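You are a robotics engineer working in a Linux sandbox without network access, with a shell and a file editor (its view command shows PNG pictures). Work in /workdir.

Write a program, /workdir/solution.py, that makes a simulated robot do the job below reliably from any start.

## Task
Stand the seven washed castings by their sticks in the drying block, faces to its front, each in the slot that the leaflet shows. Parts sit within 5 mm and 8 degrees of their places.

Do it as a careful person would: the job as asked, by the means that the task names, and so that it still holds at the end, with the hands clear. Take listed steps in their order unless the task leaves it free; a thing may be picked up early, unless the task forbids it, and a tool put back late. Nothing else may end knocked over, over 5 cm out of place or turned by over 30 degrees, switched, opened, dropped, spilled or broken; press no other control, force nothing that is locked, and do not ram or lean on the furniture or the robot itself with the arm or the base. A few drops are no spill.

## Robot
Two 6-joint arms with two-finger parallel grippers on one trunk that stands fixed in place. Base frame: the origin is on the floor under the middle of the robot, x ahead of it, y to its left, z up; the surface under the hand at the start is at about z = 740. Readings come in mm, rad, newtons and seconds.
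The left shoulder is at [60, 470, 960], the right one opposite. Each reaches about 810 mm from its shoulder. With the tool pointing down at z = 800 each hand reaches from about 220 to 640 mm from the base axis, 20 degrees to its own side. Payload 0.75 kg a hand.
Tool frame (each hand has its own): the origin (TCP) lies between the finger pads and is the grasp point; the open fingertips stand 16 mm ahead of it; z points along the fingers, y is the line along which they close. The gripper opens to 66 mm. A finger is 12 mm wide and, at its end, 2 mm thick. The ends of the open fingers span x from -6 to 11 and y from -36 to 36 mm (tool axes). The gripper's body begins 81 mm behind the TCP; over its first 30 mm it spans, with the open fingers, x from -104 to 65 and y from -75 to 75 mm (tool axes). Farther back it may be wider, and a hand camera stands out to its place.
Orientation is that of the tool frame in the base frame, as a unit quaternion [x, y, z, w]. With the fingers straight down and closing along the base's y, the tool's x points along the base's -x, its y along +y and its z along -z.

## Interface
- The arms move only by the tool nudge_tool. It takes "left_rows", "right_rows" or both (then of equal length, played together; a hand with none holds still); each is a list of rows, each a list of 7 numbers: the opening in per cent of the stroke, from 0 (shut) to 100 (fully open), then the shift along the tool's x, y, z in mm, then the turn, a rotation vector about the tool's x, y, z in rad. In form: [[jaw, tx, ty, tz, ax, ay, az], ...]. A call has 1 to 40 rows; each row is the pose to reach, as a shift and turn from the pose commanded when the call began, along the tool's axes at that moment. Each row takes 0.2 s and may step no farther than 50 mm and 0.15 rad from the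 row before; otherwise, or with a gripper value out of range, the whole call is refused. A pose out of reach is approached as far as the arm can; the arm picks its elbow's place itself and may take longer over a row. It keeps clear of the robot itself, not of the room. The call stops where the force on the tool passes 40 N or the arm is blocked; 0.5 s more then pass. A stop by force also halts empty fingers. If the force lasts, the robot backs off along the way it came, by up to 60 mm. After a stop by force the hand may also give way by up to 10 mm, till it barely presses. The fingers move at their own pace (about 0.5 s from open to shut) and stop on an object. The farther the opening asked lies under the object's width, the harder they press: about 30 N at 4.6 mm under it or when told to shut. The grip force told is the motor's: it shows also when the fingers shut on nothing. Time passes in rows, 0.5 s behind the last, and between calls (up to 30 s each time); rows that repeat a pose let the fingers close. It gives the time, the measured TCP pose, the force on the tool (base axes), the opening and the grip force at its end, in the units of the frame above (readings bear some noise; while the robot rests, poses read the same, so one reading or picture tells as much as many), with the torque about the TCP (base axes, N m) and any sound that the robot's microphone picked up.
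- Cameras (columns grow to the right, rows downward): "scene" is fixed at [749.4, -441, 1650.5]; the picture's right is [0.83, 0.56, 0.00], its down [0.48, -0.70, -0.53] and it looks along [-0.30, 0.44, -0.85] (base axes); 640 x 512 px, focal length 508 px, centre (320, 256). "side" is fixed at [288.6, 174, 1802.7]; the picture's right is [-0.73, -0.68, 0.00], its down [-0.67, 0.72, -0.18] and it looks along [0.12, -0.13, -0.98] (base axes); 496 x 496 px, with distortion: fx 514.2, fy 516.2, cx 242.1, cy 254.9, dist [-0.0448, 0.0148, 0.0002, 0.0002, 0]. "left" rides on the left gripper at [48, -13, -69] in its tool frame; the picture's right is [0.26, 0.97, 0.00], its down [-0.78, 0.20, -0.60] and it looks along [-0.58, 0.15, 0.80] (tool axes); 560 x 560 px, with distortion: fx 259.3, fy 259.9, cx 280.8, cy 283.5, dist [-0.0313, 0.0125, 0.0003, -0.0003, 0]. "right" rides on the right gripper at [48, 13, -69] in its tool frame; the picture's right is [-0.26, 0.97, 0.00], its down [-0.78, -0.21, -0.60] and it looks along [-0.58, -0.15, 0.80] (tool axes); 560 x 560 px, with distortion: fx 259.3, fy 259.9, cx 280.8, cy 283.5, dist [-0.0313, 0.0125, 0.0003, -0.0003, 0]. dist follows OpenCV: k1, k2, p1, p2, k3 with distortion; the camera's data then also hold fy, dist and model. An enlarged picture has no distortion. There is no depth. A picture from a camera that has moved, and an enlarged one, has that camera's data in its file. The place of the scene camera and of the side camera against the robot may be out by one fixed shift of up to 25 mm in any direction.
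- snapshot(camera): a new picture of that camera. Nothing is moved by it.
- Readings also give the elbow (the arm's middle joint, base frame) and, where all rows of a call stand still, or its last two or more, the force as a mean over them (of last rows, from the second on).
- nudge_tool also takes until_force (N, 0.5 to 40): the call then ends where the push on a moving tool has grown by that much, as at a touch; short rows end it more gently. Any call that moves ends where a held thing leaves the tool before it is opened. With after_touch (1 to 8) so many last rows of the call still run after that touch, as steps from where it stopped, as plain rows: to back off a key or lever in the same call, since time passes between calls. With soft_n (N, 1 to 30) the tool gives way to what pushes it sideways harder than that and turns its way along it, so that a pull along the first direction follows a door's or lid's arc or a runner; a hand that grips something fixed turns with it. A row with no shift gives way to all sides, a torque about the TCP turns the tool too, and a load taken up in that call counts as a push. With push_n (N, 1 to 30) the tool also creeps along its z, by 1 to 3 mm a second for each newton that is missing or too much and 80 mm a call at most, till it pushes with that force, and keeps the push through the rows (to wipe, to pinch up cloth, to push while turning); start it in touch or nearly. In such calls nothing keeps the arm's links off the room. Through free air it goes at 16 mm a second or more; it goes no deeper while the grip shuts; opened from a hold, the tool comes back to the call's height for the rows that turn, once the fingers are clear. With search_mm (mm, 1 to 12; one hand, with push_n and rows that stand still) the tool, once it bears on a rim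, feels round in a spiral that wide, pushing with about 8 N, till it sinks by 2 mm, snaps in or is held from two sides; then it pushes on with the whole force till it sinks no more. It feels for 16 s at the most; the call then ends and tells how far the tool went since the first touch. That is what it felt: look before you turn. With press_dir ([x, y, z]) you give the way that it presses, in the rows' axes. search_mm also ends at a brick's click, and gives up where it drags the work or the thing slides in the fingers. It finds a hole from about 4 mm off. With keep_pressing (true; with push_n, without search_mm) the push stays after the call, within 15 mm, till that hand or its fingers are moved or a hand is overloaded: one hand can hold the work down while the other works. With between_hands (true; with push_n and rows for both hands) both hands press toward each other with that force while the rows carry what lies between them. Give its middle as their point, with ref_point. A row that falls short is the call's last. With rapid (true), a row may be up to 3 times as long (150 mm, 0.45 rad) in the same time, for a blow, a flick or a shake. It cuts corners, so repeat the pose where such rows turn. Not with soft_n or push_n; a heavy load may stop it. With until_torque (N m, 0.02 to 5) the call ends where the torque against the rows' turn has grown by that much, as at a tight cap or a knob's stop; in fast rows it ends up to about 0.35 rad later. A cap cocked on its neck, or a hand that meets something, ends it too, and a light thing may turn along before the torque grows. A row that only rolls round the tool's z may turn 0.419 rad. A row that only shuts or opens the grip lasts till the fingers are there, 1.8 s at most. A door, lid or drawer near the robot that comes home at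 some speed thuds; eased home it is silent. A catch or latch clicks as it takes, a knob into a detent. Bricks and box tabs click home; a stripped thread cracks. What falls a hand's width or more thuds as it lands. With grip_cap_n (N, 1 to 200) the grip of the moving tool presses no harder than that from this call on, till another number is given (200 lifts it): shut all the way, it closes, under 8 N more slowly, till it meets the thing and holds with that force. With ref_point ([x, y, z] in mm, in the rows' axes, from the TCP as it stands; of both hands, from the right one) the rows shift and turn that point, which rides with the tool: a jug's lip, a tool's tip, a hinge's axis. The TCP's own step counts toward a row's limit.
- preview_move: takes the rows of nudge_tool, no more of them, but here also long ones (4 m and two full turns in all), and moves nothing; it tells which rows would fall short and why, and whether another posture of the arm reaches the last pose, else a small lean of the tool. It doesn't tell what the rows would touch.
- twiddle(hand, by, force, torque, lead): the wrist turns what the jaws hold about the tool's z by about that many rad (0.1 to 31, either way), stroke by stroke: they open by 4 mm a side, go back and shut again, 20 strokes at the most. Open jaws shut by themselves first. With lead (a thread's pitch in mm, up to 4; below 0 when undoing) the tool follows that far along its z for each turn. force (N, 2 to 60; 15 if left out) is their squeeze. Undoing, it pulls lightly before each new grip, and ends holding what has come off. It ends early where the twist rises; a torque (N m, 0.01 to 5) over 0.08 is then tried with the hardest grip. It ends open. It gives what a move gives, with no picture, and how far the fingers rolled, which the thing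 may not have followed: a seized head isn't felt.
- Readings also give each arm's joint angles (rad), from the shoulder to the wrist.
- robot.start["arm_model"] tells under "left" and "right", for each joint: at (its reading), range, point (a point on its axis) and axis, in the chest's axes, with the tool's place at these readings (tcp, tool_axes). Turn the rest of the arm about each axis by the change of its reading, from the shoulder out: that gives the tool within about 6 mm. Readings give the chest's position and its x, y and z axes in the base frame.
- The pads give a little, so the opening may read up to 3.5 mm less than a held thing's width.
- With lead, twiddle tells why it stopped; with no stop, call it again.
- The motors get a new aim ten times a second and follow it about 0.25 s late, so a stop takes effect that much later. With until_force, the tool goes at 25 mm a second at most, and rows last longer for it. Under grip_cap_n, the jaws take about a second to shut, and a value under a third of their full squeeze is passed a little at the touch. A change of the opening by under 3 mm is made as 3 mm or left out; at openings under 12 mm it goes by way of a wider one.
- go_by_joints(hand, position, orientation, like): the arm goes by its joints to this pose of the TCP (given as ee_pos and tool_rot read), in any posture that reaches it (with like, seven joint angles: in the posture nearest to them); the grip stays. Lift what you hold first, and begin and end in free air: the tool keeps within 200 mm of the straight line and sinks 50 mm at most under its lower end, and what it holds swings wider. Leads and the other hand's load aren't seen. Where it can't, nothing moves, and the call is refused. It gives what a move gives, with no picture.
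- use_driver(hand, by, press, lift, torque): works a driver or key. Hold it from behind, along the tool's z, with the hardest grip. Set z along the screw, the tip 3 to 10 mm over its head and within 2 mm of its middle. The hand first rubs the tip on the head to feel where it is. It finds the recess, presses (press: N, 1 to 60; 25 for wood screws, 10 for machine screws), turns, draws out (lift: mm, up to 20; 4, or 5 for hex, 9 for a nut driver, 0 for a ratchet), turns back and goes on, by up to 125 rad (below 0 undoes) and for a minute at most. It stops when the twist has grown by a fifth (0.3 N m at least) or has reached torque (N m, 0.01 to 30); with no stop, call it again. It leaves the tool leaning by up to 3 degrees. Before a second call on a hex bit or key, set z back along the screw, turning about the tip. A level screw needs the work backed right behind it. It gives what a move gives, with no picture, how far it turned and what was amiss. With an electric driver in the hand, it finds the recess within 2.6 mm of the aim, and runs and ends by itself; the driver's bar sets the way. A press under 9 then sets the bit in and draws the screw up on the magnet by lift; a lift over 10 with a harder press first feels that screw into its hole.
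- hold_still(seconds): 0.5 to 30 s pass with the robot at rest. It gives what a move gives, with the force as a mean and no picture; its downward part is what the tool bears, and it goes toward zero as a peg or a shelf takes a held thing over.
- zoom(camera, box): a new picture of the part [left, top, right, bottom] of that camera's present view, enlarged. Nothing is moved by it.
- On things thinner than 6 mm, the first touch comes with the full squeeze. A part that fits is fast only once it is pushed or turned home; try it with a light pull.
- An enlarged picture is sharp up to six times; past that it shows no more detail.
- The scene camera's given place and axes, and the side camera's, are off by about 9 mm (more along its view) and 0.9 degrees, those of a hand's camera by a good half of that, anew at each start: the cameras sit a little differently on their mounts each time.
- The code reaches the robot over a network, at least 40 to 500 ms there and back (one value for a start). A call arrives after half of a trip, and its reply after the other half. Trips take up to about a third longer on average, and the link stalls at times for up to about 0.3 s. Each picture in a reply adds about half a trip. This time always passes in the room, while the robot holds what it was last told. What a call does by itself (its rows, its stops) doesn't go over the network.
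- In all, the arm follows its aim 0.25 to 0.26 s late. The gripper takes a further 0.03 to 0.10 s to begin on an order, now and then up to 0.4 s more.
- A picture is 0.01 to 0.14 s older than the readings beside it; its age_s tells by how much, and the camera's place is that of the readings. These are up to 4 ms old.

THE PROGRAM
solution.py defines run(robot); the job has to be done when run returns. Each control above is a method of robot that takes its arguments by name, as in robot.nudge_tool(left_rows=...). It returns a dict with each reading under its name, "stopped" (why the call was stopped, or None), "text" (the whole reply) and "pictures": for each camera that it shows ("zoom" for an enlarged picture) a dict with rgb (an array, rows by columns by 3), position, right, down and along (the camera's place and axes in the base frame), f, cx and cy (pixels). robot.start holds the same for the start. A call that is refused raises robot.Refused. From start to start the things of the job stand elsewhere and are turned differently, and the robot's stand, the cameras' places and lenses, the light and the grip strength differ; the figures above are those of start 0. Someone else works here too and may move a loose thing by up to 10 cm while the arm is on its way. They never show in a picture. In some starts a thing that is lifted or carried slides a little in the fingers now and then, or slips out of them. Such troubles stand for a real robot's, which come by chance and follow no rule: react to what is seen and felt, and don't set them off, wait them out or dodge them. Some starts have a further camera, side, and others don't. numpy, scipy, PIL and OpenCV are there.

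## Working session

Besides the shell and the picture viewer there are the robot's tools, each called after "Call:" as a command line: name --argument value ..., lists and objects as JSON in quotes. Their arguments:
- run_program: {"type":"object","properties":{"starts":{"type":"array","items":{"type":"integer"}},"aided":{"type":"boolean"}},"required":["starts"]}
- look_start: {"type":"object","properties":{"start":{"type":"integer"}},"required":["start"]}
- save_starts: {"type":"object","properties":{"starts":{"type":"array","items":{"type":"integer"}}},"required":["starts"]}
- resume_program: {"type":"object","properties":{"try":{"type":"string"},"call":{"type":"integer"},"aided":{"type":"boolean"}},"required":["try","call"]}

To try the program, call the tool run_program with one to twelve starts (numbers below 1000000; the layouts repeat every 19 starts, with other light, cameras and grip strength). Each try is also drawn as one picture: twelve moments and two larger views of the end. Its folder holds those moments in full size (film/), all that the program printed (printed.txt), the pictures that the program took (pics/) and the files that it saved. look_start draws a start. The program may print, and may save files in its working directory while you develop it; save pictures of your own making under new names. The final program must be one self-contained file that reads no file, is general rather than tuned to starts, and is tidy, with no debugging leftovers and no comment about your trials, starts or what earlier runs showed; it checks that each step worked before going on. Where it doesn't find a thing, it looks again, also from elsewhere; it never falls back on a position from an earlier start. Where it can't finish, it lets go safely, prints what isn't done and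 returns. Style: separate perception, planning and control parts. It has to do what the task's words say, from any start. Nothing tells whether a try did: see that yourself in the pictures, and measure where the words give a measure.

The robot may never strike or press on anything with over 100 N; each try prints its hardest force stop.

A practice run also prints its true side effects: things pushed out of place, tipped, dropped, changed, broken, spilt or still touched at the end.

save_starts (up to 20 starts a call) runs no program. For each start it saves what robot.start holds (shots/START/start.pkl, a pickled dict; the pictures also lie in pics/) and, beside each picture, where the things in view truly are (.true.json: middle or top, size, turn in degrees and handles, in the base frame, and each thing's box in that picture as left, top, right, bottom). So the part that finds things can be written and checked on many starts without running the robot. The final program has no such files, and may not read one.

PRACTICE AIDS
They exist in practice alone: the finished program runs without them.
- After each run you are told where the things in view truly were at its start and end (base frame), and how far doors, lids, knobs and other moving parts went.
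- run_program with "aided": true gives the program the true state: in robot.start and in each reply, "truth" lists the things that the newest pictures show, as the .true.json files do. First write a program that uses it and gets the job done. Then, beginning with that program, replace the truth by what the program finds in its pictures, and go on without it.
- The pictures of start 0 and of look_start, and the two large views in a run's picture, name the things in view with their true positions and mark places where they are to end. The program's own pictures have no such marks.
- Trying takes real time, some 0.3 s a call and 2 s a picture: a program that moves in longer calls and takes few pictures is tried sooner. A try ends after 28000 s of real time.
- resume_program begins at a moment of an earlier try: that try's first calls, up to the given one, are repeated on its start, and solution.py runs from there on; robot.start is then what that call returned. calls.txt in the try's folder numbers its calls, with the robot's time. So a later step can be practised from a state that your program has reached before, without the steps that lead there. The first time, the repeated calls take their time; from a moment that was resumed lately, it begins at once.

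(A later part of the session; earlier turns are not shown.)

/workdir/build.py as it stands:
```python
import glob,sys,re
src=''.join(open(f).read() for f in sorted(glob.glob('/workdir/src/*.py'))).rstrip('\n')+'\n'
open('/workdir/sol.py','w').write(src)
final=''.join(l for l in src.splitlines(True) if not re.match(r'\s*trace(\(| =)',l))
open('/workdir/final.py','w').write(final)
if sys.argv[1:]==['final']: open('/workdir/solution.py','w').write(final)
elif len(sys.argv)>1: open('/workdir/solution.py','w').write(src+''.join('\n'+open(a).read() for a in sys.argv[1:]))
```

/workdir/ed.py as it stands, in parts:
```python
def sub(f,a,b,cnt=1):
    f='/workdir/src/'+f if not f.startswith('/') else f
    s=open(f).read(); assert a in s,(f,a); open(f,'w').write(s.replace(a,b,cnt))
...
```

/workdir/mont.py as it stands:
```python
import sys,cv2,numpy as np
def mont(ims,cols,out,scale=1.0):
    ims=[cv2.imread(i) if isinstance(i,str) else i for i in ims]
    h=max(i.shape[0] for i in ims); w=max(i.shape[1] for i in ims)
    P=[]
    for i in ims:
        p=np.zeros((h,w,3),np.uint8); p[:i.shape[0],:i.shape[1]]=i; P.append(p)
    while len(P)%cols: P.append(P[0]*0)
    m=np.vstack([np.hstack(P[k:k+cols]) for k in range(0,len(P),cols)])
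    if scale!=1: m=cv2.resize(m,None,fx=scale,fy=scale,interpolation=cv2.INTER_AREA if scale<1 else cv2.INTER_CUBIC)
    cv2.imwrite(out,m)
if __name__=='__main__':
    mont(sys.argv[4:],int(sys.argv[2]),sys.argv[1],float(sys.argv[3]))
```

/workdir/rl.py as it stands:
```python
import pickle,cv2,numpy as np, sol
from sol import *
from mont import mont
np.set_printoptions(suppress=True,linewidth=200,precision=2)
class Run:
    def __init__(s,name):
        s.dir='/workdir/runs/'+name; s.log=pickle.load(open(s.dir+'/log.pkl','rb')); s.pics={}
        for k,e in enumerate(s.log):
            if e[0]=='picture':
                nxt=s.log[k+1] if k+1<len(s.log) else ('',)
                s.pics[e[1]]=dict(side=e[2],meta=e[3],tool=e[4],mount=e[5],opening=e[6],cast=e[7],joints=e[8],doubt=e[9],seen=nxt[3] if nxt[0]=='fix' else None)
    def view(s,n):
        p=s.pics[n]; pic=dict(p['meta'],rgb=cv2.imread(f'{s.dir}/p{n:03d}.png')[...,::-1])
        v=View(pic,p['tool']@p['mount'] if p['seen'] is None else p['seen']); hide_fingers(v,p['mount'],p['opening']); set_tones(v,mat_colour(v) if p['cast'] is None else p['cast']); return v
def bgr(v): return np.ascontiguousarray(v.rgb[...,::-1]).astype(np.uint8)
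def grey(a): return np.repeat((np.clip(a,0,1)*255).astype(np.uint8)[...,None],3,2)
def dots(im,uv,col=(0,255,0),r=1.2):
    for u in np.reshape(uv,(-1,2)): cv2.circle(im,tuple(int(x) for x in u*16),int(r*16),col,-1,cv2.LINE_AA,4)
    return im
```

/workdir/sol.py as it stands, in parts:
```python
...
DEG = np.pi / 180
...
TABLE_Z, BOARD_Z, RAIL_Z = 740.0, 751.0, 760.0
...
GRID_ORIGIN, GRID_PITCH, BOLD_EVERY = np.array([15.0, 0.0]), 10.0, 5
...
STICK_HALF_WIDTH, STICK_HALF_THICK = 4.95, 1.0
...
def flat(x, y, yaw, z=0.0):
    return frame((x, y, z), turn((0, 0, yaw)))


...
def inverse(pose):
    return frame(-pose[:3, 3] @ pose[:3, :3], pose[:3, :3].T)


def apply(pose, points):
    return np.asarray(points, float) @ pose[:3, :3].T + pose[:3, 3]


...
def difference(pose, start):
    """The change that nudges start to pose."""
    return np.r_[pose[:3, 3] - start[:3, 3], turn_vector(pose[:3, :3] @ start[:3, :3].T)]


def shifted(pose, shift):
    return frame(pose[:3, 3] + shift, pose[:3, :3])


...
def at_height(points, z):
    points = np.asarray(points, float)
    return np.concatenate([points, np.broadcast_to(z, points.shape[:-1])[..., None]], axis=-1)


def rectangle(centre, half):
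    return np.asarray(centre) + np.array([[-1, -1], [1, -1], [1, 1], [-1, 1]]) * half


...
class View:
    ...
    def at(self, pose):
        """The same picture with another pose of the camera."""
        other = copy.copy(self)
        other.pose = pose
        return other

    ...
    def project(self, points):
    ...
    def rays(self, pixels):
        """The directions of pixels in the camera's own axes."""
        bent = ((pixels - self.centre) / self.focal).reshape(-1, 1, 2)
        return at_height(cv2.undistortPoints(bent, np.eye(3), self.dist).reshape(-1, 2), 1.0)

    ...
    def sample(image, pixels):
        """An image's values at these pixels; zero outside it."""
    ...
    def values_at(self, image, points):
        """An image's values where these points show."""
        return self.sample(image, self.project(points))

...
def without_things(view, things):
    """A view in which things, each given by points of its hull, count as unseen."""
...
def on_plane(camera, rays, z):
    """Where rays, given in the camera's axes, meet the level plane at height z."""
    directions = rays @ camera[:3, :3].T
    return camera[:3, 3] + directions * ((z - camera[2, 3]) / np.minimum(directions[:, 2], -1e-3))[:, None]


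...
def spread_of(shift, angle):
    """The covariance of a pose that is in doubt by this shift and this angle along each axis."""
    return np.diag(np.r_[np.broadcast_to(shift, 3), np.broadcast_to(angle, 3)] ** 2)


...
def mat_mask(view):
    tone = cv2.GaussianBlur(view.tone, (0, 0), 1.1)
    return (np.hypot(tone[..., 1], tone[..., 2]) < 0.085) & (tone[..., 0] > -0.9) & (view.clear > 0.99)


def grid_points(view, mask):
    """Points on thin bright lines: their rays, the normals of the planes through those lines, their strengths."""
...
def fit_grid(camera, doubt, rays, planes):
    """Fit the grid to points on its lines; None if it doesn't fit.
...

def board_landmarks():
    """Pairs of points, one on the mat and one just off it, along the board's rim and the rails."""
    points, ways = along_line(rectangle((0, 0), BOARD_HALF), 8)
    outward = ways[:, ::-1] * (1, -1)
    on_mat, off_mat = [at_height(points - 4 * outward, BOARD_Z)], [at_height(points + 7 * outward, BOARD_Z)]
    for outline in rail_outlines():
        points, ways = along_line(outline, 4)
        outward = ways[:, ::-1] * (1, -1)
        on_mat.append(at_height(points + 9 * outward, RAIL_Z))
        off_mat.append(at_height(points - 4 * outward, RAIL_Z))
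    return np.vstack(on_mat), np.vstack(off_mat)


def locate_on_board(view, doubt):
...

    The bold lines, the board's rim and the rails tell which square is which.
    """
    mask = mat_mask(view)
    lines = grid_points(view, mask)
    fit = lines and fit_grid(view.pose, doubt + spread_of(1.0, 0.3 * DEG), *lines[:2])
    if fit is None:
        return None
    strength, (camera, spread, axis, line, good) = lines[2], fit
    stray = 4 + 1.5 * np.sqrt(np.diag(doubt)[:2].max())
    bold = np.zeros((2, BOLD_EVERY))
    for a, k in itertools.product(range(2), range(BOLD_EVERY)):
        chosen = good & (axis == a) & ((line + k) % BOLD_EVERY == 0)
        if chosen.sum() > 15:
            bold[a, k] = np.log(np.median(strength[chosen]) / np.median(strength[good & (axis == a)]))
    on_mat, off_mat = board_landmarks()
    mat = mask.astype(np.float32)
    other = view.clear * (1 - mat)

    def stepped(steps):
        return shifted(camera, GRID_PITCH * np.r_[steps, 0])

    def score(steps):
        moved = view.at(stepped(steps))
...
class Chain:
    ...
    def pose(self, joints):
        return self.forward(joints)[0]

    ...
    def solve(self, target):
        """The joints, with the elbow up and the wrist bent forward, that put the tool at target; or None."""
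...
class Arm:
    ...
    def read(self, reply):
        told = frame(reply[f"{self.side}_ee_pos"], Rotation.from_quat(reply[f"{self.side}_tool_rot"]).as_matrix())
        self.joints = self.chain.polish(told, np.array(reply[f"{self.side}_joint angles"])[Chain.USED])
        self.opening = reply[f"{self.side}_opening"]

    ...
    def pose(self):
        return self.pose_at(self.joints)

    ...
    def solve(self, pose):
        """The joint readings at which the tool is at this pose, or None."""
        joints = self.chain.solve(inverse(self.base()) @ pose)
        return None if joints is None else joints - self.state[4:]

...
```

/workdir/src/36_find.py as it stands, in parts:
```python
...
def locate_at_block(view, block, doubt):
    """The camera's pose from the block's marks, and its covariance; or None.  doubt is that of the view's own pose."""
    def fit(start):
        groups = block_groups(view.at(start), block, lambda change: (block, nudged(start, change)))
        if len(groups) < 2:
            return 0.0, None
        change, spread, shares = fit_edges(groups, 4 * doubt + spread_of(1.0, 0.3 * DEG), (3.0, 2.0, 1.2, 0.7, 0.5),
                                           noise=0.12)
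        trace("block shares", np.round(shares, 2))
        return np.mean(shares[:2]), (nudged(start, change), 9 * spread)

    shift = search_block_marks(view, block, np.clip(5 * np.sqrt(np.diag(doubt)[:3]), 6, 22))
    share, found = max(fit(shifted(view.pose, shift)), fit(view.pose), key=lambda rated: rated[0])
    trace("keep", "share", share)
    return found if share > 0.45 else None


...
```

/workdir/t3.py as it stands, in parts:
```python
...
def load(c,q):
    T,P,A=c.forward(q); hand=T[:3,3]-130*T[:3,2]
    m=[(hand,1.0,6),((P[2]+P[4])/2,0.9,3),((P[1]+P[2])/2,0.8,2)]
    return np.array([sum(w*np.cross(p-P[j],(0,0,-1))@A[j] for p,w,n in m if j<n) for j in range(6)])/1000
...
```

```bash
cd /workdir; cat src/30_view.py src/32_edges.py
```

```text
# ======================================================================================================
# Perception
# ======================================================================================================

# ---- pictures and their colours ----

def picture_pose(picture):
    """The camera's pose as the robot tells it (x right, y down, z along the view)."""
    u, _, vt = np.linalg.svd(np.column_stack([picture["right"], picture["down"], picture["along"]]))
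    return frame(picture["position"], u @ vt)


class View:
    """A picture with its lens, the camera's pose, and a mask of what the fingers leave clear."""

    def __init__(self, picture, pose):
        self.rgb = np.asarray(picture["rgb"], np.float32)
        self.tone = None
        self.focal = np.array([picture["f"], picture.get("fy", picture["f"])])
        self.centre = np.array([picture["cx"], picture["cy"]]) - 0.5
        self.dist = np.array(picture.get("dist", np.zeros(5)), float)
        self.pose = pose
        self.clear = np.ones(self.rgb.shape[:2], np.float32)

    def at(self, pose):
        """The same picture with another pose of the camera."""
        other = copy.copy(self)
        other.pose = pose
        return other

    def eye_in(self, pose):
        """Where the camera is in the frame of a thing at this pose."""
        return apply(inverse(pose), self.pose[:3, 3])

    def project(self, points):
        local = (points - self.pose[:3, 3]) @ self.pose[:3, :3]
        depth = np.maximum(local[..., 2], 1e-3)
        x, y = local[..., 0] / depth, local[..., 1] / depth
        k1, k2, p1, p2, _ = self.dist
        r2 = np.minimum(x * x + y * y, 4.0)
        gain = 1 + k1 * r2 + k2 * r2 * r2
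        bent = np.stack([x * gain + 2 * p1 * x * y + p2 * (r2 + 2 * x * x),
                         y * gain + 2 * p2 * x * y + p1 * (r2 + 2 * y * y)], axis=-1)
        return np.clip(bent * self.focal + self.centre, -9e3, 9e3)

    def rays(self, pixels):
        """The directions of pixels in the camera's own axes."""
        bent = ((pixels - self.centre) / self.focal).reshape(-1, 1, 2)
        return at_height(cv2.undistortPoints(bent, np.eye(3), self.dist).reshape(-1, 2), 1.0)

    @staticmethod
    def sample(image, pixels):
        """An image's values at these pixels; zero outside it."""
        shape = pixels.shape[:-1]
        count = int(np.prod(shape))
        packed = np.zeros((-(-max(count, 1) // 1024) * 1024, 2), np.float32)
        packed[:count] = pixels.reshape(-1, 2)
        values = cv2.remap(image, packed.reshape(-1, 1024, 2), None, cv2.INTER_LINEAR)
        return values.reshape(len(packed), -1)[:count].reshape(shape + image.shape[2:])

    def values_at(self, image, points):
        """An image's values where these points show."""
        return self.sample(image, self.project(points))

    def sees(self, points):
        return self.values_at(self.clear, points) > 0.99


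def without_things(view, things):
    """A view in which things, each given by points of its hull, count as unseen."""
    view = copy.copy(view)
    view.clear = view.clear.copy()
    for points in things:
        cv2.fillConvexPoly(view.clear, cv2.convexHull(np.int32(view.project(points))), 0)
    return view


def on_plane(camera, rays, z):
    """Where rays, given in the camera's axes, meet the level plane at height z."""
    directions = rays @ camera[:3, :3].T
    return camera[:3, 3] + directions * ((z - camera[2, 3]) / np.minimum(directions[:, 2], -1e-3))[:, None]


def tones(rgb, white):
    """Brightness, red-green and yellow-blue tone of each pixel, as logarithms against the mat's grey."""
    red, green, blue = np.moveaxis(np.log((rgb + 6) / (white + 6)), -1, 0)
    return np.stack([(red + green + blue) / 3, red - green, green - blue], axis=-1).astype(np.float32)


def mat_colour(view):
    """The mat is the coolest of the bright things in a picture of the board."""
    pixels = cv2.GaussianBlur(view.rgb, (0, 0), 2)[view.clear > 0.99]
    level = pixels.mean(axis=1)
    pixels = pixels[level > 0.7 * np.percentile(level, 90)]
    warmth = np.log(pixels[:, 0] / np.maximum(pixels[:, 2], 1))
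    return np.median(pixels[warmth < np.percentile(warmth, 3) + 0.04], axis=0)


def set_tones(view, cast):
    """Give a view its tones.  cast is the mat's colour in this camera, whose exposure changes with each picture."""
    smooth = cv2.GaussianBlur(view.rgb, (0, 0), 1.0)
    tone = tones(smooth, cast)
    levels = tone[..., 0][(np.hypot(tone[..., 1], tone[..., 2]) < 0.05) & (view.clear > 0.99)]
    if len(levels) < 3000:
        levels = tone[..., 0][view.clear > 0.99] + 0.15
    view.tone = tones(smooth, cast * np.exp(np.percentile(levels, 70)))


def likeness(view, colour):
    """How well each pixel has this colour, from 0 to 1."""
    middle, stray = np.float32(COLOURS[colour])
    return 1 / (1 + (((view.tone - middle) / stray) ** 2).sum(axis=-1) ** 2)


def tint(view, colour):
    """How far each pixel's tone has gone from grey (0) towards this colour (1), whatever its brightness."""
    tone = np.float32(COLOURS[colour][0][1:])
    return view.tone[..., 1:] @ tone / (tone @ tone)


# ---- fitting a model's edges to a picture ----

def joined(edges):
    """Several pairs of (points, ways) as one."""
    return tuple(np.vstack(column) for column in zip(*edges))


def silhouette(outline, bottom, top, step, margin, eye, closed=True):
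    """Edge points of a plate's outline as seen from eye: on its nearer face, or on the other where its side shows."""
    near, far = (top, bottom) if eye[2] > (top + bottom) / 2 else (bottom, top)
    points, ways = edges_of(outline, near, step, margin, closed)
    points[np.cross(ways, eye - points)[:, 2] < 0, 2] = far
    return points, ways


def casting_silhouette(casting, step, margin, eye):
    return silhouette(casting.outline, STICK_HALF_THICK, FACE_Z, step, margin, eye)


def shaft_silhouette(outline, step, eye):
    return silhouette(outline, -STICK_HALF_THICK, STICK_HALF_THICK, step, 0.0, eye, closed=False)


def stick_silhouette(length, eye):
    """Edge points of a stick, closer together at its tip."""
    outline = stick_outline(length)
    return joined([shaft_silhouette(outline, 2.0, eye), shaft_silhouette(outline[4:-4], 0.45, eye)])


def edge_points(view, image, points, ways, reach, blur):
    """Look across each edge, reach pixels to both sides, for the image's steepest step.

    A one-channel image has to fall towards the right of an edge's way; one of three channels may change in any
    way.  Gives the steps' pixels, the edges' normals and the steps' heights.
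    """
    pixels = view.project(points)
    along = unit(view.project(points + 0.1 * ways) - pixels)
    normals = along[:, ::-1] * (-1, 1)
    margin = int(np.ceil(6 * blur))
    offsets = np.arange(-2 * int(reach) - margin - 2, 2 * int(reach) + margin + 3) / 2
    spots = (pixels[:, None, None] + offsets[:, None, None] * normals[:, None, None]
             + np.linspace(-3, 3, 7)[:, None] * blur * along[:, None, None])
    slopes = ndimage.gaussian_filter1d(view.sample(image, spots).mean(axis=2), 2 * blur, axis=1, order=1) * 5 * blur
    slopes = -slopes if image.ndim == 2 else np.linalg.norm(slopes, axis=-1)
    clear = view.sample(view.clear, spots[:, :, 3]) > 0.99
    clear = ndimage.minimum_filter1d(clear, margin + 1, axis=1)[:, margin:-margin]
    slopes, offsets = slopes[:, margin:-margin], offsets[margin:-margin]
    peaks = (slopes[:, 1:-1] >= slopes[:, :-2]) & (slopes[:, 1:-1] > slopes[:, 2:]) & clear[:, 1:-1]
    merit = peaks * slopes[:, 1:-1] * np.exp(-0.5 * (offsets[1:-1] / reach) ** 2)
    rows, best = np.arange(len(points)), np.argmax(merit, axis=1) + 1
    before, peak, after = (slopes[rows, best + k] for k in (-1, 0, 1))
    shift = offsets[best] + 0.25 * (after - before) / np.maximum(2 * peak - before - after, 1e-9)
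    heights = np.where((merit.max(axis=1) > 0) & clear[:, len(offsets) // 2], peak, 0.0)
    return pixels + normals * np.where(heights > 0, shift, 0)[:, None], normals, heights


def derivative(function, at, steps):
    value = function(at)
    return np.column_stack([(function(at + step) - value) / step.sum() for step in np.diag(steps)])


def spread_of(shift, angle):
    """The covariance of a pose that is in doubt by this shift and this angle along each axis."""
    return np.diag(np.r_[np.broadcast_to(shift, 3), np.broadcast_to(angle, 3)] ** 2)


def settle(misses, start, doubt, noise):
    """The change, with zero as its prior and doubt as that prior's covariance, that makes the misses small.

    Gives the change, its covariance and which of the misses fit.
    """
    change, firmness = start, np.linalg.inv(doubt)
    steps = 0.01 * np.sqrt(np.diag(doubt))
    for width in (8, 4, 2, 1.5, 1.5):
        values, slopes = misses(change) / noise, derivative(misses, change, steps) / np.reshape(noise, (-1, 1))
        weighted = slopes.T / (1 + (values / width) ** 2)
        spread = np.linalg.inv(weighted @ slopes + firmness)
        change = change - spread @ (weighted @ values + firmness @ change)
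    return change, spread, np.abs(misses(change) / noise) < 2.5


def fit_edges(groups, doubt, reaches, noise):
    """Fit a model to pictures, looking for its edges within each of the reaches in turn.

    Each group is (view, image, least step, model); model(change) gives its edge points, their ways and the view's
    pose.  reaches and noise are in mm.  Gives the change, its covariance and the share of each group that fits.
    """
    change = np.zeros(len(doubt))
    for reach in reaches:
        found = []
        for view, image, least, model in groups:
            points, ways, pose = model(change)
            scale = view.focal[0] / np.median(np.linalg.norm(points - pose[:3, 3], axis=1))
            pixels, normals, heights = edge_points(view.at(pose), image, points, ways, max(2.0, reach * scale),
                                                   float(np.clip(0.1 * reach * scale, 1.0, 3.0)))
            found.append((heights > least, pixels, normals, scale, view.at(pose).sees(points).sum()))

        def misses(change):
            values = []
            for (view, _, _, model), (used, pixels, normals, scale, _) in zip(groups, found):
                points, _, pose = model(change)
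                values.append(((view.at(pose).project(points) - pixels) * normals).sum(axis=1)[used] / scale)
            return np.concatenate(values)

        counts = [used.sum() for used, *_ in found]
        noises = np.repeat(np.maximum(np.broadcast_to(noise, len(groups)), reach / 6), counts)
        change, spread, fits = settle(misses, change, doubt, noises)
    parts = np.split(fits, np.cumsum(counts)[:-1])
    return change, spread, [part.sum() / max(seen, 0.3 * len(used)) for part, (used, *_, seen) in zip(parts, found)]


def casting_model(view, pose, along, points, ways):
    """A model for fit_edges: edges of a casting that may move about a point that far along its stick."""
    def edges(change):
        moved = moved_about(pose, along, change)
        return apply(moved, points), ways @ moved[:3, :3].T, view.pose
    return edges


# ---- the camera's place on the hand, from the fingers' outlines ----

def hide_fingers(view, mount, opening):
    """Mark in a hand camera's view what the fingers hide."""
    hidden = np.zeros(view.clear.shape, np.uint8)
    for side, shape in itertools.product((1, -1), (FINGER_BODY, FINGER_ROOT)):
        corners = on_finger(shape, opening, side)
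        points = np.vstack([np.linspace(a, b, 5) for a, b in itertools.combinations(corners, 2)])
        cv2.fillConvexPoly(hidden, cv2.convexHull(np.int32(view.at(mount).project(points))), 1)
    hidden[max(0, int(view.centre[1] + 0.45 * view.focal[1])):] = 1
    margin = 2 * int(view.focal[0] / 130) + 1
    view.clear = 1 - cv2.dilate(hidden, np.ones((margin, margin))).astype(np.float32)


def locate_mount(views, openings):
    """The camera's pose in the tool frame, from views, in that frame, of the fingers before something bright."""
    points, ways = along_line(FINGER_OUTLINE, 2.5, 0.5, closed=False)
    greys = [cv2.GaussianBlur(view.rgb.mean(axis=2), (0, 0), 1.0) for view in views]
    greys = [np.minimum(grey / np.percentile(grey, 70), 0.7) for grey in greys]
    fingers = [(view, grey, side, on_finger(points, opening, side), ways * (1, side, 1))
               for view, grey, opening in zip(views, greys, openings) for side in (1, -1)]

    def contrast(shift):
        total = 0.0
        for view, grey, side, edge, way in fingers:
            moved = view.at(shifted(view.pose, shift))
            pixels = moved.project(edge)
            across = side * unit(moved.project(edge + 0.1 * way) - pixels)[:, ::-1] * (-1, 1)
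            steps = np.array([4, 8, 14])[:, None, None] * across
            total += ((view.sample(grey, pixels + steps) - view.sample(grey, pixels - steps))
                      * view.sample(view.clear, pixels - steps)).sum()
        return total

    told = views[0].pose
    tries = itertools.product(np.arange(-12, 13, 2), np.arange(-12, 13, 2), np.arange(-20, 21, 5))
    start = shifted(told, max((told[:3, :3] @ np.array(shift) for shift in tries), key=contrast))
    groups = [(view, -side * grey, 0.1, lambda change, edge=edge, way=way: (edge, way, nudged(start, change)))
              for view, grey, side, edge, way in fingers]
    change, _, shares = fit_edges(groups, spread_of(6.0, 0.25 * DEG), (3.0, 1.5, 0.7), noise=0.15)
    return nudged(start, change) if np.mean(shares) > 0.6 and min(shares) > 0.3 else None
```

```bash
cd /workdir; cat > t37.py <<'E'
from rl import *
R=Run('029_start167')
ims=[]
for n in (91,104):
    p=R.pics[n]; v=R.view(n); v0=v.at(p['tool']@p['mount'])
    print(n,np.sqrt(np.diag(p['doubt'])[:3]), v.pose[:3,3]-v0.pose[:3,3])
    on,off=board_landmarks()
    m=mat_mask(v)
    for vv in (v0,v):
        im=bgr(v); im=cv2.addWeighted(im,0.8,grey(m.astype(float)),0.2,0)
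        dots(im,vv.project(on),(0,255,0)); dots(im,vv.project(off),(0,0,255)); ims.append(im)
cv2.imwrite('v/a.png',np.vstack([np.hstack(ims[:2]),np.hstack(ims[2:])]))
E
python t37.py
```

```text
91 [ 7.27  5.97 12.66] [-1.93 10.56  2.35]
104 [ 6.18  5.11 11.14] [-2.35 10.62  0.4 ]
```

View /workdir/v/a.png

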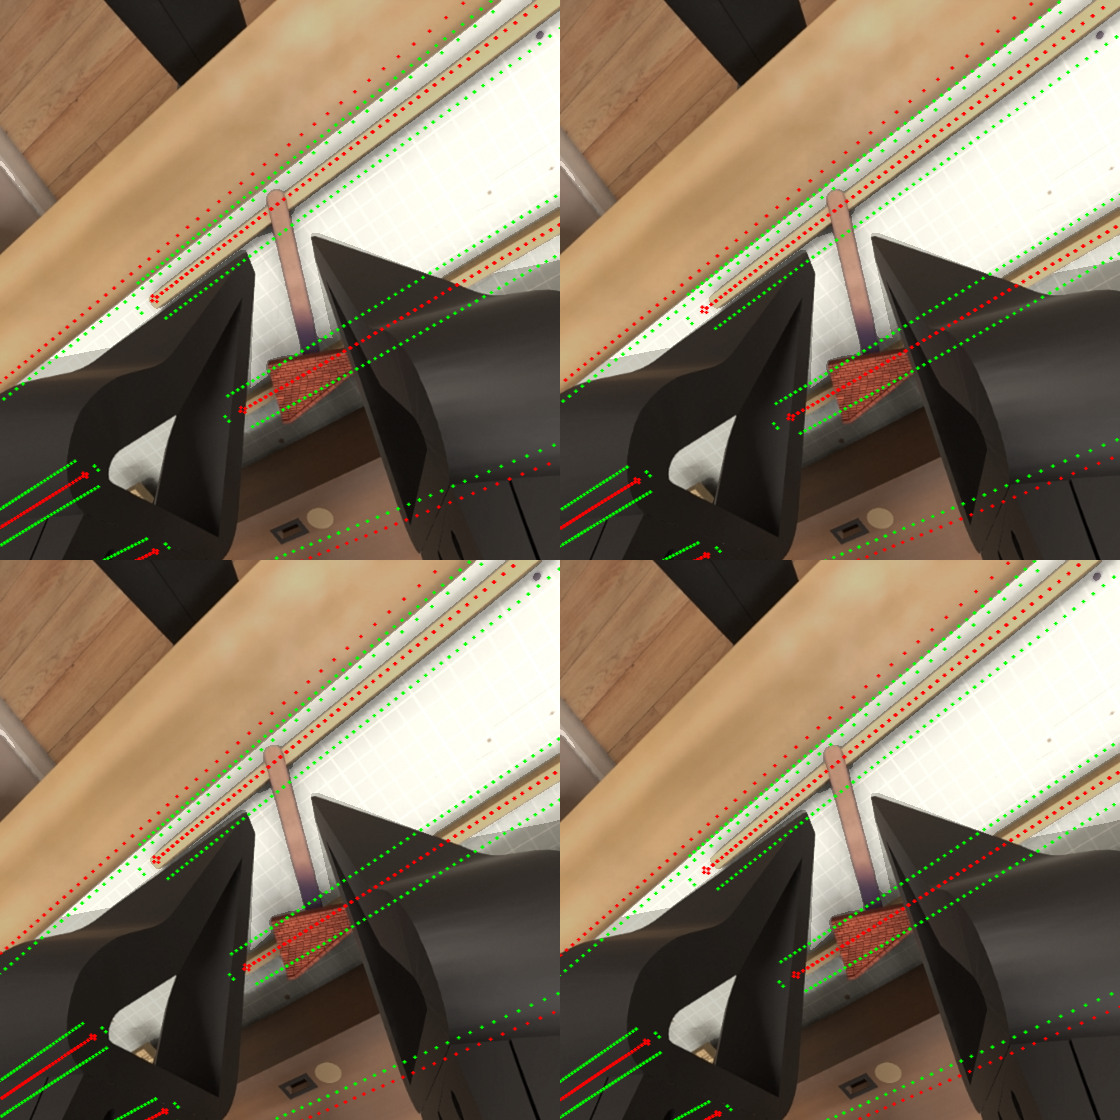

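```bash
cd /workdir; cat t35.py t33.py; nproc; grep -n "BOLD\|GRID" src/10_things.py
```

```text
# false-lock rate of the mat fix, old against new, with priors drawn from the doubt
from rl import *
import sys,glob,time,sol_v9,collections
from multiprocessing import Pool
def work(name):
    R=Run(name); rng=np.random.default_rng(0); out=[]
    L=open(R.dir+'/log.txt').read().split('\n')
    ns=[int(L[i-1][4:7]) for i,l in enumerate(L) if l.startswith('learn') and L[i-1].startswith('  [p') and int(l.split(']')[1].split()[0])<3]
    ns=[n for n in ns if R.pics[n]['meta']['f']<300][::int(sys.argv[1])]
    for n in ns:
        v=R.view(n); p=R.pics[n]; true=v.pose
        for _ in range(2):
            w=v.at(nudged(true,rng.multivariate_normal(np.zeros(6),p['doubt'])*0.7)); r=[]
            for m in (sol_v9,sol):
                t=time.time(); f=m.locate_on_board(w,p['doubt']); d=None if f is None else difference(f[0],true)
                r.append(('none' if f is None else 'z' if abs(d[2])>2.5 else 'xy' if np.abs(d[:2]).max()>5 else 'ok',time.time()-t))
            out.append((name,n,r))
    return out
if __name__=='__main__':
    with Pool() as p: O=sum(p.map(work,[d[5:] for d in sorted(glob.glob('runs/02[578]_*'))],1),[])
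    print(collections.Counter((r[0][0],r[1][0]) for _,_,r in O),[round(np.mean([r[k][1] for _,_,r in O]),2) for k in (0,1)])
    print([(a[9:],n,r[1][0]) for a,n,r in O if r[1][0]!='ok'])
import glob,re,sys,numpy as np
n=0
for f in sorted(sum((glob.glob(f'runs/{r}_start*/log.txt') for r in sys.argv[1:]),[])):
    L=open(f).read().split('\n'); seen={'left':0,'right':0}
    for i,l in enumerate(L):
        if l.startswith('learn'):
            m=re.match(r'learn (\w+) \[(.*?)\] (\d+) \[(.*?)\]',l); s=np.array(m[2].split(),float); n+=1; seen[m[1]]+=1
            prev=next(x for x in L[i::-1] if x.startswith('  [p'))
            if int(m[3])>12 or (seen[m[1]]>4 and abs(s[2])>5.5): print(f[5:17],prev.strip(),s,m[3],'block' if L[i-1].startswith('block') else '')
print(n)
2
8:GRID_ORIGIN, GRID_PITCH, BOLD_EVERY = np.array([15.0, 0.0]), 10.0, 5
```

```bash
cd /workdir; cat > t38.py <<'E'
# cache of mat fixes for tuning the choice of square
from rl import *
import sys,glob
from multiprocessing import Pool
def work(name):
    R=Run(name); out=[]
    L=open(R.dir+'/log.txt').read().split('\n')
    ns=[int(L[i-1][4:7]) for i,l in enumerate(L) if l.startswith('learn') and L[i-1].startswith('  [p')]
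    for n in ns[::2]+([91,104] if name.endswith('167') else []):
        p=R.pics[n]; v=R.view(n); seen=v.pose; v=v.at(p['tool']@p['mount'])
        mask=mat_mask(v); lines=grid_points(v,mask); fit=lines and fit_grid(v.pose,p['doubt']+spread_of(1.0,0.3*DEG),*lines[:2])
        if fit is None: continue
        camera,spread,axis,line,good=fit
        s0=np.round((seen[:2,3]-camera[:2,3])/10).astype(int)
        on_mat,off_mat=board_landmarks(); mat=mask.astype(np.float32); other=v.clear*(1-mat); ag={}
        for st in itertools.product(range(-2,3),repeat=2):
            m=v.at(shifted(camera,10*np.r_[s0+st,0])); on,off=m.project(on_mat),m.project(off_mat)
            ag[st]=(v.sample(mat,on)*v.sample(other,off)-v.sample(mat,off)).sum()
        spots=on_plane(camera,lines[0],BOARD_Z); level=v.values_at(cv2.GaussianBlur(v.rgb.mean(axis=2),(0,0),3),spots*1) if False else v.sample(cv2.GaussianBlur(v.rgb.mean(axis=2),(0,0),3),v.at(camera).project(spots))
        out.append(dict(name=name,n=n,f=p['meta']['f'],sd=np.sqrt(np.diag(p['doubt'])[:3]),sur=seen[:3,3]-v.pose[:3,3],ag=ag,strength=np.float32(lines[2][good]),axis=np.int8(axis[good]),line=np.int16((line+s0[axis])[good]),spots=np.float32(spots[good,:2]+10*s0),level=level[good]))
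    return out
if __name__=='__main__':
    with Pool() as p: O=sum(p.map(work,[d[5:] for d in sorted(glob.glob('runs/02[89]_*'))],1),[])
    pickle.dump(O,open('/tmp/mat.pkl','wb')); print(len(O))
E
time timeout 570 python t38.py
```

```text
715
real	1m49.845s
user	3m31.072s
sys	0m1.342s
```

```bash
cd /workdir; cat > t39.py <<'E'
import pickle,numpy as np,itertools
np.set_printoptions(suppress=True,linewidth=200,precision=2)
O=pickle.load(open('/tmp/mat.pkl','rb'))
for o in O:
    o['true']=(0,-1) if o['name'].endswith('167') and o['n'] in(91,104) else (0,0)
sd=np.array([o['sd'] for o in O]); su=np.array([o['sur'] for o in O])
print('z',np.percentile(np.abs(su/sd)[:,:2],(50,90,99,100),axis=0).T)
print([(o['name'][9:],o['n'],o['sur'][:2].round(),o['sd'][:2].round()) for o in O if np.abs(o['sur'][:2]).max()>7 and o['sd'][:2].max()<20])
def old(o):
    b=np.zeros((2,5))
    for a,k in itertools.product(range(2),range(5)):
        c=(o['axis']==a)&((o['line']+k)%5==0)
        if c.sum()>15: b[a,k]=np.log(np.median(o['strength'][c])/np.median(o['strength'][o['axis']==a]))
    return 15*b
def new(o,near=25,cap=0.3,w=15):
    b=np.zeros((2,5))
    for a in range(2):
        c=o['axis']==a; s=np.log(o['strength'][c]); line=o['line'][c]; cell=np.floor(o['spots'][c,1-a]/near).astype(int)
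        med={}
        for key in set(zip(line,cell)):
            m=(line==key[0])&(cell==key[1])
            if m.sum()>=5: med[key]=np.median(s[m])
        votes=[[] for _ in range(5)]
        for (l,q),v in med.items():
            nb=[med[l+d,q] for d in(-1,1) if (l+d,q) in med]
            if len(nb)==2: votes[-l%5].append(v-max(nb))
        for k in range(5): b[a,k]=np.sum(np.clip(votes[k],0,cap))/(len(votes[k])+2)
    return w*b
def margin(o,f):
    b=f(o); sc={st:o['ag'][st]/12+b[0,st[0]%5]+b[1,st[1]%5] for st in o['ag']}
    return sc[o['true']]-max(v for st,v in sc.items() if st!=o['true'])
for nm,f in (('none',lambda o:np.zeros((2,5))),('old',old),('new',new),('new40',lambda o:new(o,40)),('new15',lambda o:new(o,15)),('cap.5',lambda o:new(o,25,.5))):
    m=np.array([margin(o,f) for o in O]); close=np.array([o['f']<300 for o in O])
    print(nm,np.percentile(m[close],(0,1,2,5,10,25,50)),np.percentile(m[~close],(0,1,2,5,10,25,50)),[(O[k]['name'][9:],O[k]['n'],round(float(m[k]),1)) for k in np.argsort(m)[:6]])
E
python t39.py
```

```text
z [[0.25 0.95 1.55 7.06]
 [0.16 0.44 0.95 2.18]]
[('133', 105, array([-10.,  -0.]), array([1., 1.])), ('148', 7, array([ 7., -2.]), array([5., 4.])), ('148', 40, array([-12.,   1.]), array([4., 4.])), ('145', 7, array([-8.,  0.]), array([5., 3.])), ('164', 7, array([-8.,  1.]), array([5., 3.])), ('167', 7, array([ 7., -1.]), array([5., 4.])), ('167', 104, array([-2., 11.]), array([6., 5.])), ('167', 111, array([-7., -8.]), array([5., 4.])), ('167', 91, array([-2., 11.]), array([7., 6.])), ('167', 104, array([-2., 11.]), array([6., 5.]))]
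none [-10.6   -0.11  -0.05   0.     0.1    0.44   0.67] [-0.41 -0.08 -0.03  0.17  0.49  1.04  1.5 ] [('148', 40, -10.6), ('133', 105, -9.3), ('136', 75, -0.4), ('139', 55, -0.3), ('136', 89, -0.2), ('139', 100, -0.1)]
old [-5.16 -2.52  4.06  6.49  7.03  7.78  8.74] [3.31 6.09 6.53 7.26 7.67 8.26 9.16] [('139', 93, -5.2), ('167', 91, -2.7), ('167', 104, -2.6), ('167', 104, -2.6), ('133', 105, -1.0), ('148', 40, 0.7)]
new [-10.6    1.17   2.13   2.64   3.08   3.77   4.26] [0.5  2.66 3.08 3.36 4.05 4.65 5.22] [('148', 40, -10.6), ('133', 105, -9.3), ('133', 129, 0.5), ('133', 115, 0.6), ('167', 104, 1.1), ('167', 104, 1.1)]
new40 [-10.6    0.25   1.83   2.45   3.01   3.73   4.16] [0.5  2.73 3.12 3.35 3.91 4.52 5.1 ] [('148', 40, -10.6), ('133', 105, -9.3), ('167', 104, 0.1), ('167', 104, 0.1), ('133', 129, 0.5), ('133', 115, 0.6)]
new15 [-10.6    1.86   2.26   2.74   3.19   3.93   4.44] [0.31 2.87 3.17 3.55 4.23 4.78 5.33] [('148', 40, -10.6), ('133', 105, -9.3), ('133', 115, 0.3), ('133', 129, 0.5), ('145', 127, 1.7), ('148', 68, 1.8)]
cap.5 [-10.6    1.24   2.62   3.58   4.51   5.55   6.28] [0.5  4.52 4.83 5.17 5.83 6.65 7.23] [('148', 40, -10.6), ('133', 105, -9.3), ('133', 129, 0.5), ('133', 115, 0.6), ('167', 104, 1.2), ('167', 104, 1.2)]
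```

```bash
cd /workdir; cat > /tmp/e.py <<'E'
from ed import *
sub('34_board.py','''    bold = np.zeros((2, BOLD_EVERY))
    for a, k in itertools.product(range(2), range(BOLD_EVERY)):
        chosen = good & (axis == a) & ((line + k) % BOLD_EVERY == 0)
        if chosen.sum() > 15:
            bold[a, k] = np.log(np.median(strength[chosen]) / np.median(strength[good & (axis == a)]))
''','''    bold = find_bold_lines(on_plane(camera, rays[good], BOARD_Z), axis[good], line[good], strength[good])
''')
sub('34_board.py','''    strength, (camera, spread, axis, line, good) = lines[2], fit
''','''    (rays, _, strength), (camera, spread, axis, line, good) = lines, fit
''')
sub('34_board.py','''def board_landmarks():''','''def find_bold_lines(spots, axis, line, strength):
    """For each axis and step, how much the lines that would be bold after that step outshine both their neighbours.

    They are compared stretch by stretch, since shadows and glare change a line's strength along its way.
    """
    stretches = np.column_stack([axis, line, np.where(axis, spots[:, 0], spots[:, 1]) // (2 * GRID_PITCH)]).astype(int)
    levels = {tuple(stretch): np.log(np.median(strength[(stretches == stretch).all(axis=1)]))
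              for stretch, count in zip(*np.unique(stretches, axis=0, return_counts=True)) if count >= 5}
    sums, counts = np.zeros((2, BOLD_EVERY)), np.full((2, BOLD_EVERY), 2)
    for (a, number, along), level in levels.items():
        beside = [levels.get((a, number + side, along)) for side in (-1, 1)]
        if None not in beside:
            sums[a, -number % BOLD_EVERY] += np.clip(level - max(beside), 0, 0.5)
            counts[a, -number % BOLD_EVERY] += 1
    return sums / counts


def board_landmarks():''')
E
PYTHONPATH=.:$PYTHONPATH python /tmp/e.py; cp sol.py sol_v11.py; python build.py dev.py
cat >> t39.py <<'E'
import sol,time
for o in O:
    if (o['name'][-3:],o['n']) in (('148',40),('133',105)): o['true']=(1,0)
t=time.time(); f=lambda o:15*sol.find_bold_lines(o['spots'],o['axis'],o['line'],o['strength'])
m=np.array([margin(o,f) for o in O]); print(time.time()-t)
print(np.percentile(m[close],(0,1,2,5,10,25,50)),np.percentile(m[~close],(0,1,2,5,10,25,50)),[(O[k]['name'][9:],O[k]['n'],round(float(m[k]),1)) for k in np.argsort(m)[:8]])
E
python t39.py | tail -2
```

```text
17.8825740814209
[1.02 2.35 2.84 3.56 4.65 5.7  6.43] [0.25 4.4  4.87 5.43 5.95 6.72 7.29] [('148', 68, 0.2), ('133', 129, 0.5), ('133', 115, 0.6), ('167', 104, 1.0), ('167', 104, 1.0), ('167', 91, 1.5), ('145', 127, 2.3), ('139', 100, 2.5)]
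```

```bash
cd /workdir; cat > t40.py <<'E'
# block fix: aliases with a displaced block, old against new
from rl import *
import sys,glob,re,sol_v10
from multiprocessing import Pool
def work(name):
    R=Run(name); rng=np.random.default_rng(0); out=[]; got=[]; marks=[]
    def tr(*w):
        if w[:2]==('keep','share'): got.append(w[2])
        if w[0]=='block marks': marks.append(w[2])
    sol.trace=tr; sol_v10.trace=lambda *w:None
    L=open(R.dir+'/log.txt').read().split('\n'); block=flat(68,0,0); k=0
    keeps=[(i,e[2]) for i,e in enumerate(R.log) if e[0]=='keep' and e[1]=='held']; at={e[1]:i for i,e in enumerate(R.log) if e[0]=='picture'}
    for i,l in enumerate(L):
        if l.startswith('scene'): block=flat(*map(float,re.match(r'scene \[(.*?)\]',l)[1].split()),0)
        if l.startswith('  [p'): n=int(l[4:7])
        if l.startswith('block marks'):
            p=R.pics[n]
            if p['meta']['f']>300 or p['seen'] is None: continue
            v=R.view(n); seen=v.pose; v=v.at(p['tool']@p['mount']); held=[h for j,h in keeps if j<at[n]][-1]
            v=without_things(v,[apply(p['tool']@held,at_height(rectangle((35,0),(36,STICK_HALF_WIDTH+1)),0.0))])
            locate_at_block(v,block,p['doubt']); true=(got[-1],marks[-1])
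            a=rng.uniform(0,7); r=rng.uniform(30,100); B=flat(68+r*np.cos(a)*0.5,r*np.sin(a),rng.normal(0,0.05)); res=[]
            for m in (sol_v10,sol):
                f=m.locate_at_block(v,B,p['doubt'])
                if f is None: res.append('none'); continue
                d=difference(f[0],v.pose); chi=d@np.linalg.solve(p['doubt']+f[1]+spread_of(.05,.02*DEG),d)
                wrong=np.linalg.norm(difference(inverse(B)@f[0],inverse(block)@seen)[:3])>5
                res.append('gated' if chi>30 else 'alias' if wrong else 'right')
            out.append((res,got[-1],marks[-1],true))
    return out
if __name__=='__main__':
    import collections
    with Pool() as p: O=sum(p.map(work,[d[5:] for d in sorted(glob.glob('runs/02[89]_*'))],1),[])
    print(collections.Counter(tuple(o[0]) for o in O))
    print([(round(float(o[1]),2),round(float(o[2]),2)) for o in O if o[0][1]=='alias'])
    print(np.percentile([o[3] for o in O],(0,1,5,50),axis=0).T)
E
time timeout 570 python t40.py
```

```text
Counter({('none', 'none'): 114, ('gated', 'gated'): 44, ('alias', 'alias'): 12, ('gated', 'none'): 7, ('alias', 'none'): 5, ('none', 'gated'): 3, ('none', 'alias'): 1})
[(0.76, 1.23), (0.6, 1.25), (0.63, 1.17), (0.77, 0.44), (0.48, 1.19), (0.69, 1.18), (0.55, 1.23), (0.46, 1.16), (0.54, 0.91), (0.64, 1.28), (0.5, 1.15), (0.51, 1.22), (0.52, 1.12)]
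[[0.61 0.62 0.68 0.87]
 [0.93 1.02 1.25 2.77]]
real	1m11.343s
user	2m15.158s
sys	0m0.758s
```

```bash
cd /workdir; sed -i 's/return found if share > 0.45 else None/return found if share > 0.55 else None/' src/36_find.py; grep -n "share > 0.55" src/36_find.py; grep -B3 "EVENT moved in hand" runs/029_start146/log.txt | cut -c1-150 | head -50; python - <<'E'
import glob,re,numpy as np
np.set_printoptions(suppress=True,precision=2,linewidth=200)
for f in sorted(glob.glob('runs/02[89]_*/log.txt')):
    S=[]
    for l in open(f):
        m=re.match(r'held \[(.*?)\] \[(.*?)\] (\w+)',l)
        if m and m[3]=='True': S.append(np.array(m[2].split(),float))
    S=np.array(S); print(f[5:17],len(S),np.percentile(S,(5,25,50),axis=0).T.ravel())
E
```

```text
178:    return found if share > 0.55 else None
  [p057 right f=259 tcp [-94.7 119.4 879.6]]
search held [0. 0.] [48.  0.] 210
search held [0. 0.] [49.   0.5] 229
EVENT moved in hand 0 0 0
--
  [p370 right f=259 tcp [ -18.4 -117.5  877. ]]
search held [25.  0.] [50.  2.] 215
search held [25.  0.] [51.   1.5] 239
EVENT moved in hand -1 0 0
028_start133 62 [0.82 0.91 0.97 0.72 0.91 0.98]
028_start134 34 [0.89 0.94 0.97 0.92 0.98 1.  ]
028_start135 45 [0.82 0.94 0.97 0.77 0.92 0.98]
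028_start136 71 [0.82 0.93 0.97 0.59 0.9  0.98]
028_start137 49 [0.88 0.94 0.97 0.45 0.88 0.95]
028_start138 60 [0.85 0.92 0.97 0.7  0.9  1.  ]
028_start139 55 [0.79 0.92 0.97 0.8  0.88 0.98]
028_start140 37 [0.78 0.95 1.   0.8  0.92 1.  ]
028_start141 31 [0.82 0.93 0.97 0.65 0.89 0.98]
028_start142 46 [0.75 0.91 0.95 0.23 0.88 0.95]
028_start143 57 [0.84 0.96 0.97 0.71 0.88 0.95]
028_start148 48 [0.82 0.92 0.97 0.71 0.94 1.  ]
029_start144 36 [0.84 0.94 0.97 0.77 0.92 0.99]
029_start145 65 [0.83 0.91 0.97 0.65 0.9  0.98]
029_start146 155 [0.76 0.83 0.91 0.61 0.85 0.98]
029_start147 37 [0.87 0.94 0.97 0.81 0.95 1.  ]
029_start149 31 [0.84 0.96 1.   0.85 0.92 1.  ]
029_start150 31 [0.9  0.94 1.   0.72 0.91 0.98]
029_start151 53 [0.84 0.93 0.97 0.75 0.9  0.98]
029_start152 40 [0.8  0.94 0.98 0.78 0.88 1.  ]
029_start153 34 [0.84 0.91 0.98 0.81 0.91 0.99]
029_start157 34 [0.85 0.94 0.97 0.85 0.95 1.  ]
029_start164 40 [0.79 0.91 0.97 0.8  0.95 1.  ]
029_start167 47 [0.82 0.94 0.97 0.71 0.89 1.  ]
```

```bash
cd /workdir; grep -B7 "EVENT moved in hand" runs/029_start146/log.txt | grep -v "search held\|miss \[" | cut -c1-150; python - <<'E'
import glob,re,numpy as np
for f in sorted(glob.glob('runs/02[89]_*/log.txt')):
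    L=open(f).read().split('\n')
    for i,l in enumerate(L):
        m=re.match(r'EVENT moved in hand (\S+) (\S+) (\S+)',l)
        if m and abs(int(m[1]))<=1 and abs(int(m[2]))<=1 and abs(int(m[3]))<=4:
            print(f[5:17],l[19:],[x[:100] for x in L[i-6:i] if x.startswith('held') or x.startswith('  [p')])
E
```

```text
  t=314.4 right tcp [-94.4 119.5 879.4] o 9.0 F [-4.1, -9.8, -1.4] e [ -3  -7  39   2 -19   1]  
  [p056 right f=600 tcp [-94.7 119.4 879.6]]
held [ 0.02 -0.21 -0.    0.    0.12 -0.24  0.04] [0.94 0.3 ] True
  [p057 right f=259 tcp [-94.7 119.4 879.6]]
EVENT moved in hand 0 0 0
--
  t=1673.6 right tcp [ -18.3 -117.5  877.6] o 9.0 F [-1.2, -3.2, 0.9] e [ -3   0  11   5 -11  -2]  
  [p369 right f=681 tcp [ -18.4 -117.6  877. ]]
held [-0.   -0.21  0.    0.    2.04 -0.09 -0.05] [0.88 0.32] True
  [p370 right f=259 tcp [ -18.4 -117.5  877. ]]
EVENT moved in hand -1 0 0
029_start145  0 -1 -2 ['  [p042 right f=785 tcp [   6.5 -389.5  878.1]]', 'held [-0.   -0.25  0.    0.02  1.97 -0.53  0.03] [0.97 0.35] True', '  [p043 right f=259 tcp [   6.5 -389.5  878.3]]']
029_start146  0 0 0 ['  [p056 right f=600 tcp [-94.7 119.4 879.6]]', 'held [ 0.02 -0.21 -0.    0.    0.12 -0.24  0.04] [0.94 0.3 ] True', '  [p057 right f=259 tcp [-94.7 119.4 879.6]]']
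029_start146  -1 0 0 ['  [p369 right f=681 tcp [ -18.4 -117.6  877. ]]', 'held [-0.   -0.21  0.    0.    2.04 -0.09 -0.05] [0.88 0.32] True', '  [p370 right f=259 tcp [ -18.4 -117.5  877. ]]']
```

```bash
cd /workdir; python - <<'E'
import glob,re,numpy as np
out=[]
for f in sorted(glob.glob('runs/02[3-9]_*/log.txt')):
    L=open(f).read().split('\n')
    for i,l in enumerate(L):
        m=re.match(r'EVENT moved in hand (\S+) (\S+) (\S+)',l)
        if m:
            h=[x for x in L[i-6:i] if x.startswith('held')]
            if h:
                k=re.match(r'held \[(.*?)\] \[(.*?)\] (\w+)',h[-1]); s=np.array(k[2].split(),float); c=np.array(k[1].split(),float)
                if k[3]=='True' and s[0]>0.42 and s[1]<=0.35: out.append((float(s[1]),float(s[0]),l[20:],float(c[4])))
for o in sorted(out): print(o)
E
```

```text
(0.0, 0.74, '-30 105 -10', 7.71)
(0.07, 0.62, '-6 39 4', 4.83)
(0.15, 0.97, '5 3 -6', 5.71)
(0.15, 1.0, '7 -3 2', 3.36)
(0.18, 0.94, '6 -3 0', 8.01)
(0.18, 1.0, '6 1 0', 7.23)
(0.18, 1.0, '9 -1 2', 5.93)
(0.19, 1.0, '6 -2 0', 4.78)
(0.22, 0.65, '-2 19 2', -9.23)
(0.22, 1.0, '13 -4 2', 6.16)
(0.25, 0.91, '4 -13 -4', 1.74)
(0.25, 1.0, '3 -1 -2', 4.68)
(0.25, 1.0, '4 -1 2', 9.05)
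(0.28, 1.0, '8 -2 -6', 8.03)
(0.3, 0.94, '0 0 0', 0.12)
(0.32, 0.88, '-1 0 0', 2.04)
(0.32, 0.97, '2 -1 -4', 1.78)
(0.32, 1.0, '1 -4 0', 0.26)
(0.33, 1.0, '1 -2 6', 1.44)
(0.33, 1.0, '2 -1 0', 9.65)
(0.35, 0.97, '0 -1 -2', 1.97)
(0.35, 0.97, '3 0 2', 2.48)
(0.35, 1.0, '1 -3 0', 0.96)
(0.35, 1.0, '3 -7 6', 1.13)
```

```bash
cd /workdir; python build.py dev.py; python lint.py final.py; awk 'length>120' final.py; rm -rf src_v11; cp -r src src_v11; df -h /workdir | tail -1
```

```text
unused: []
/dev/vda        252G   15G   67G  18% /
```

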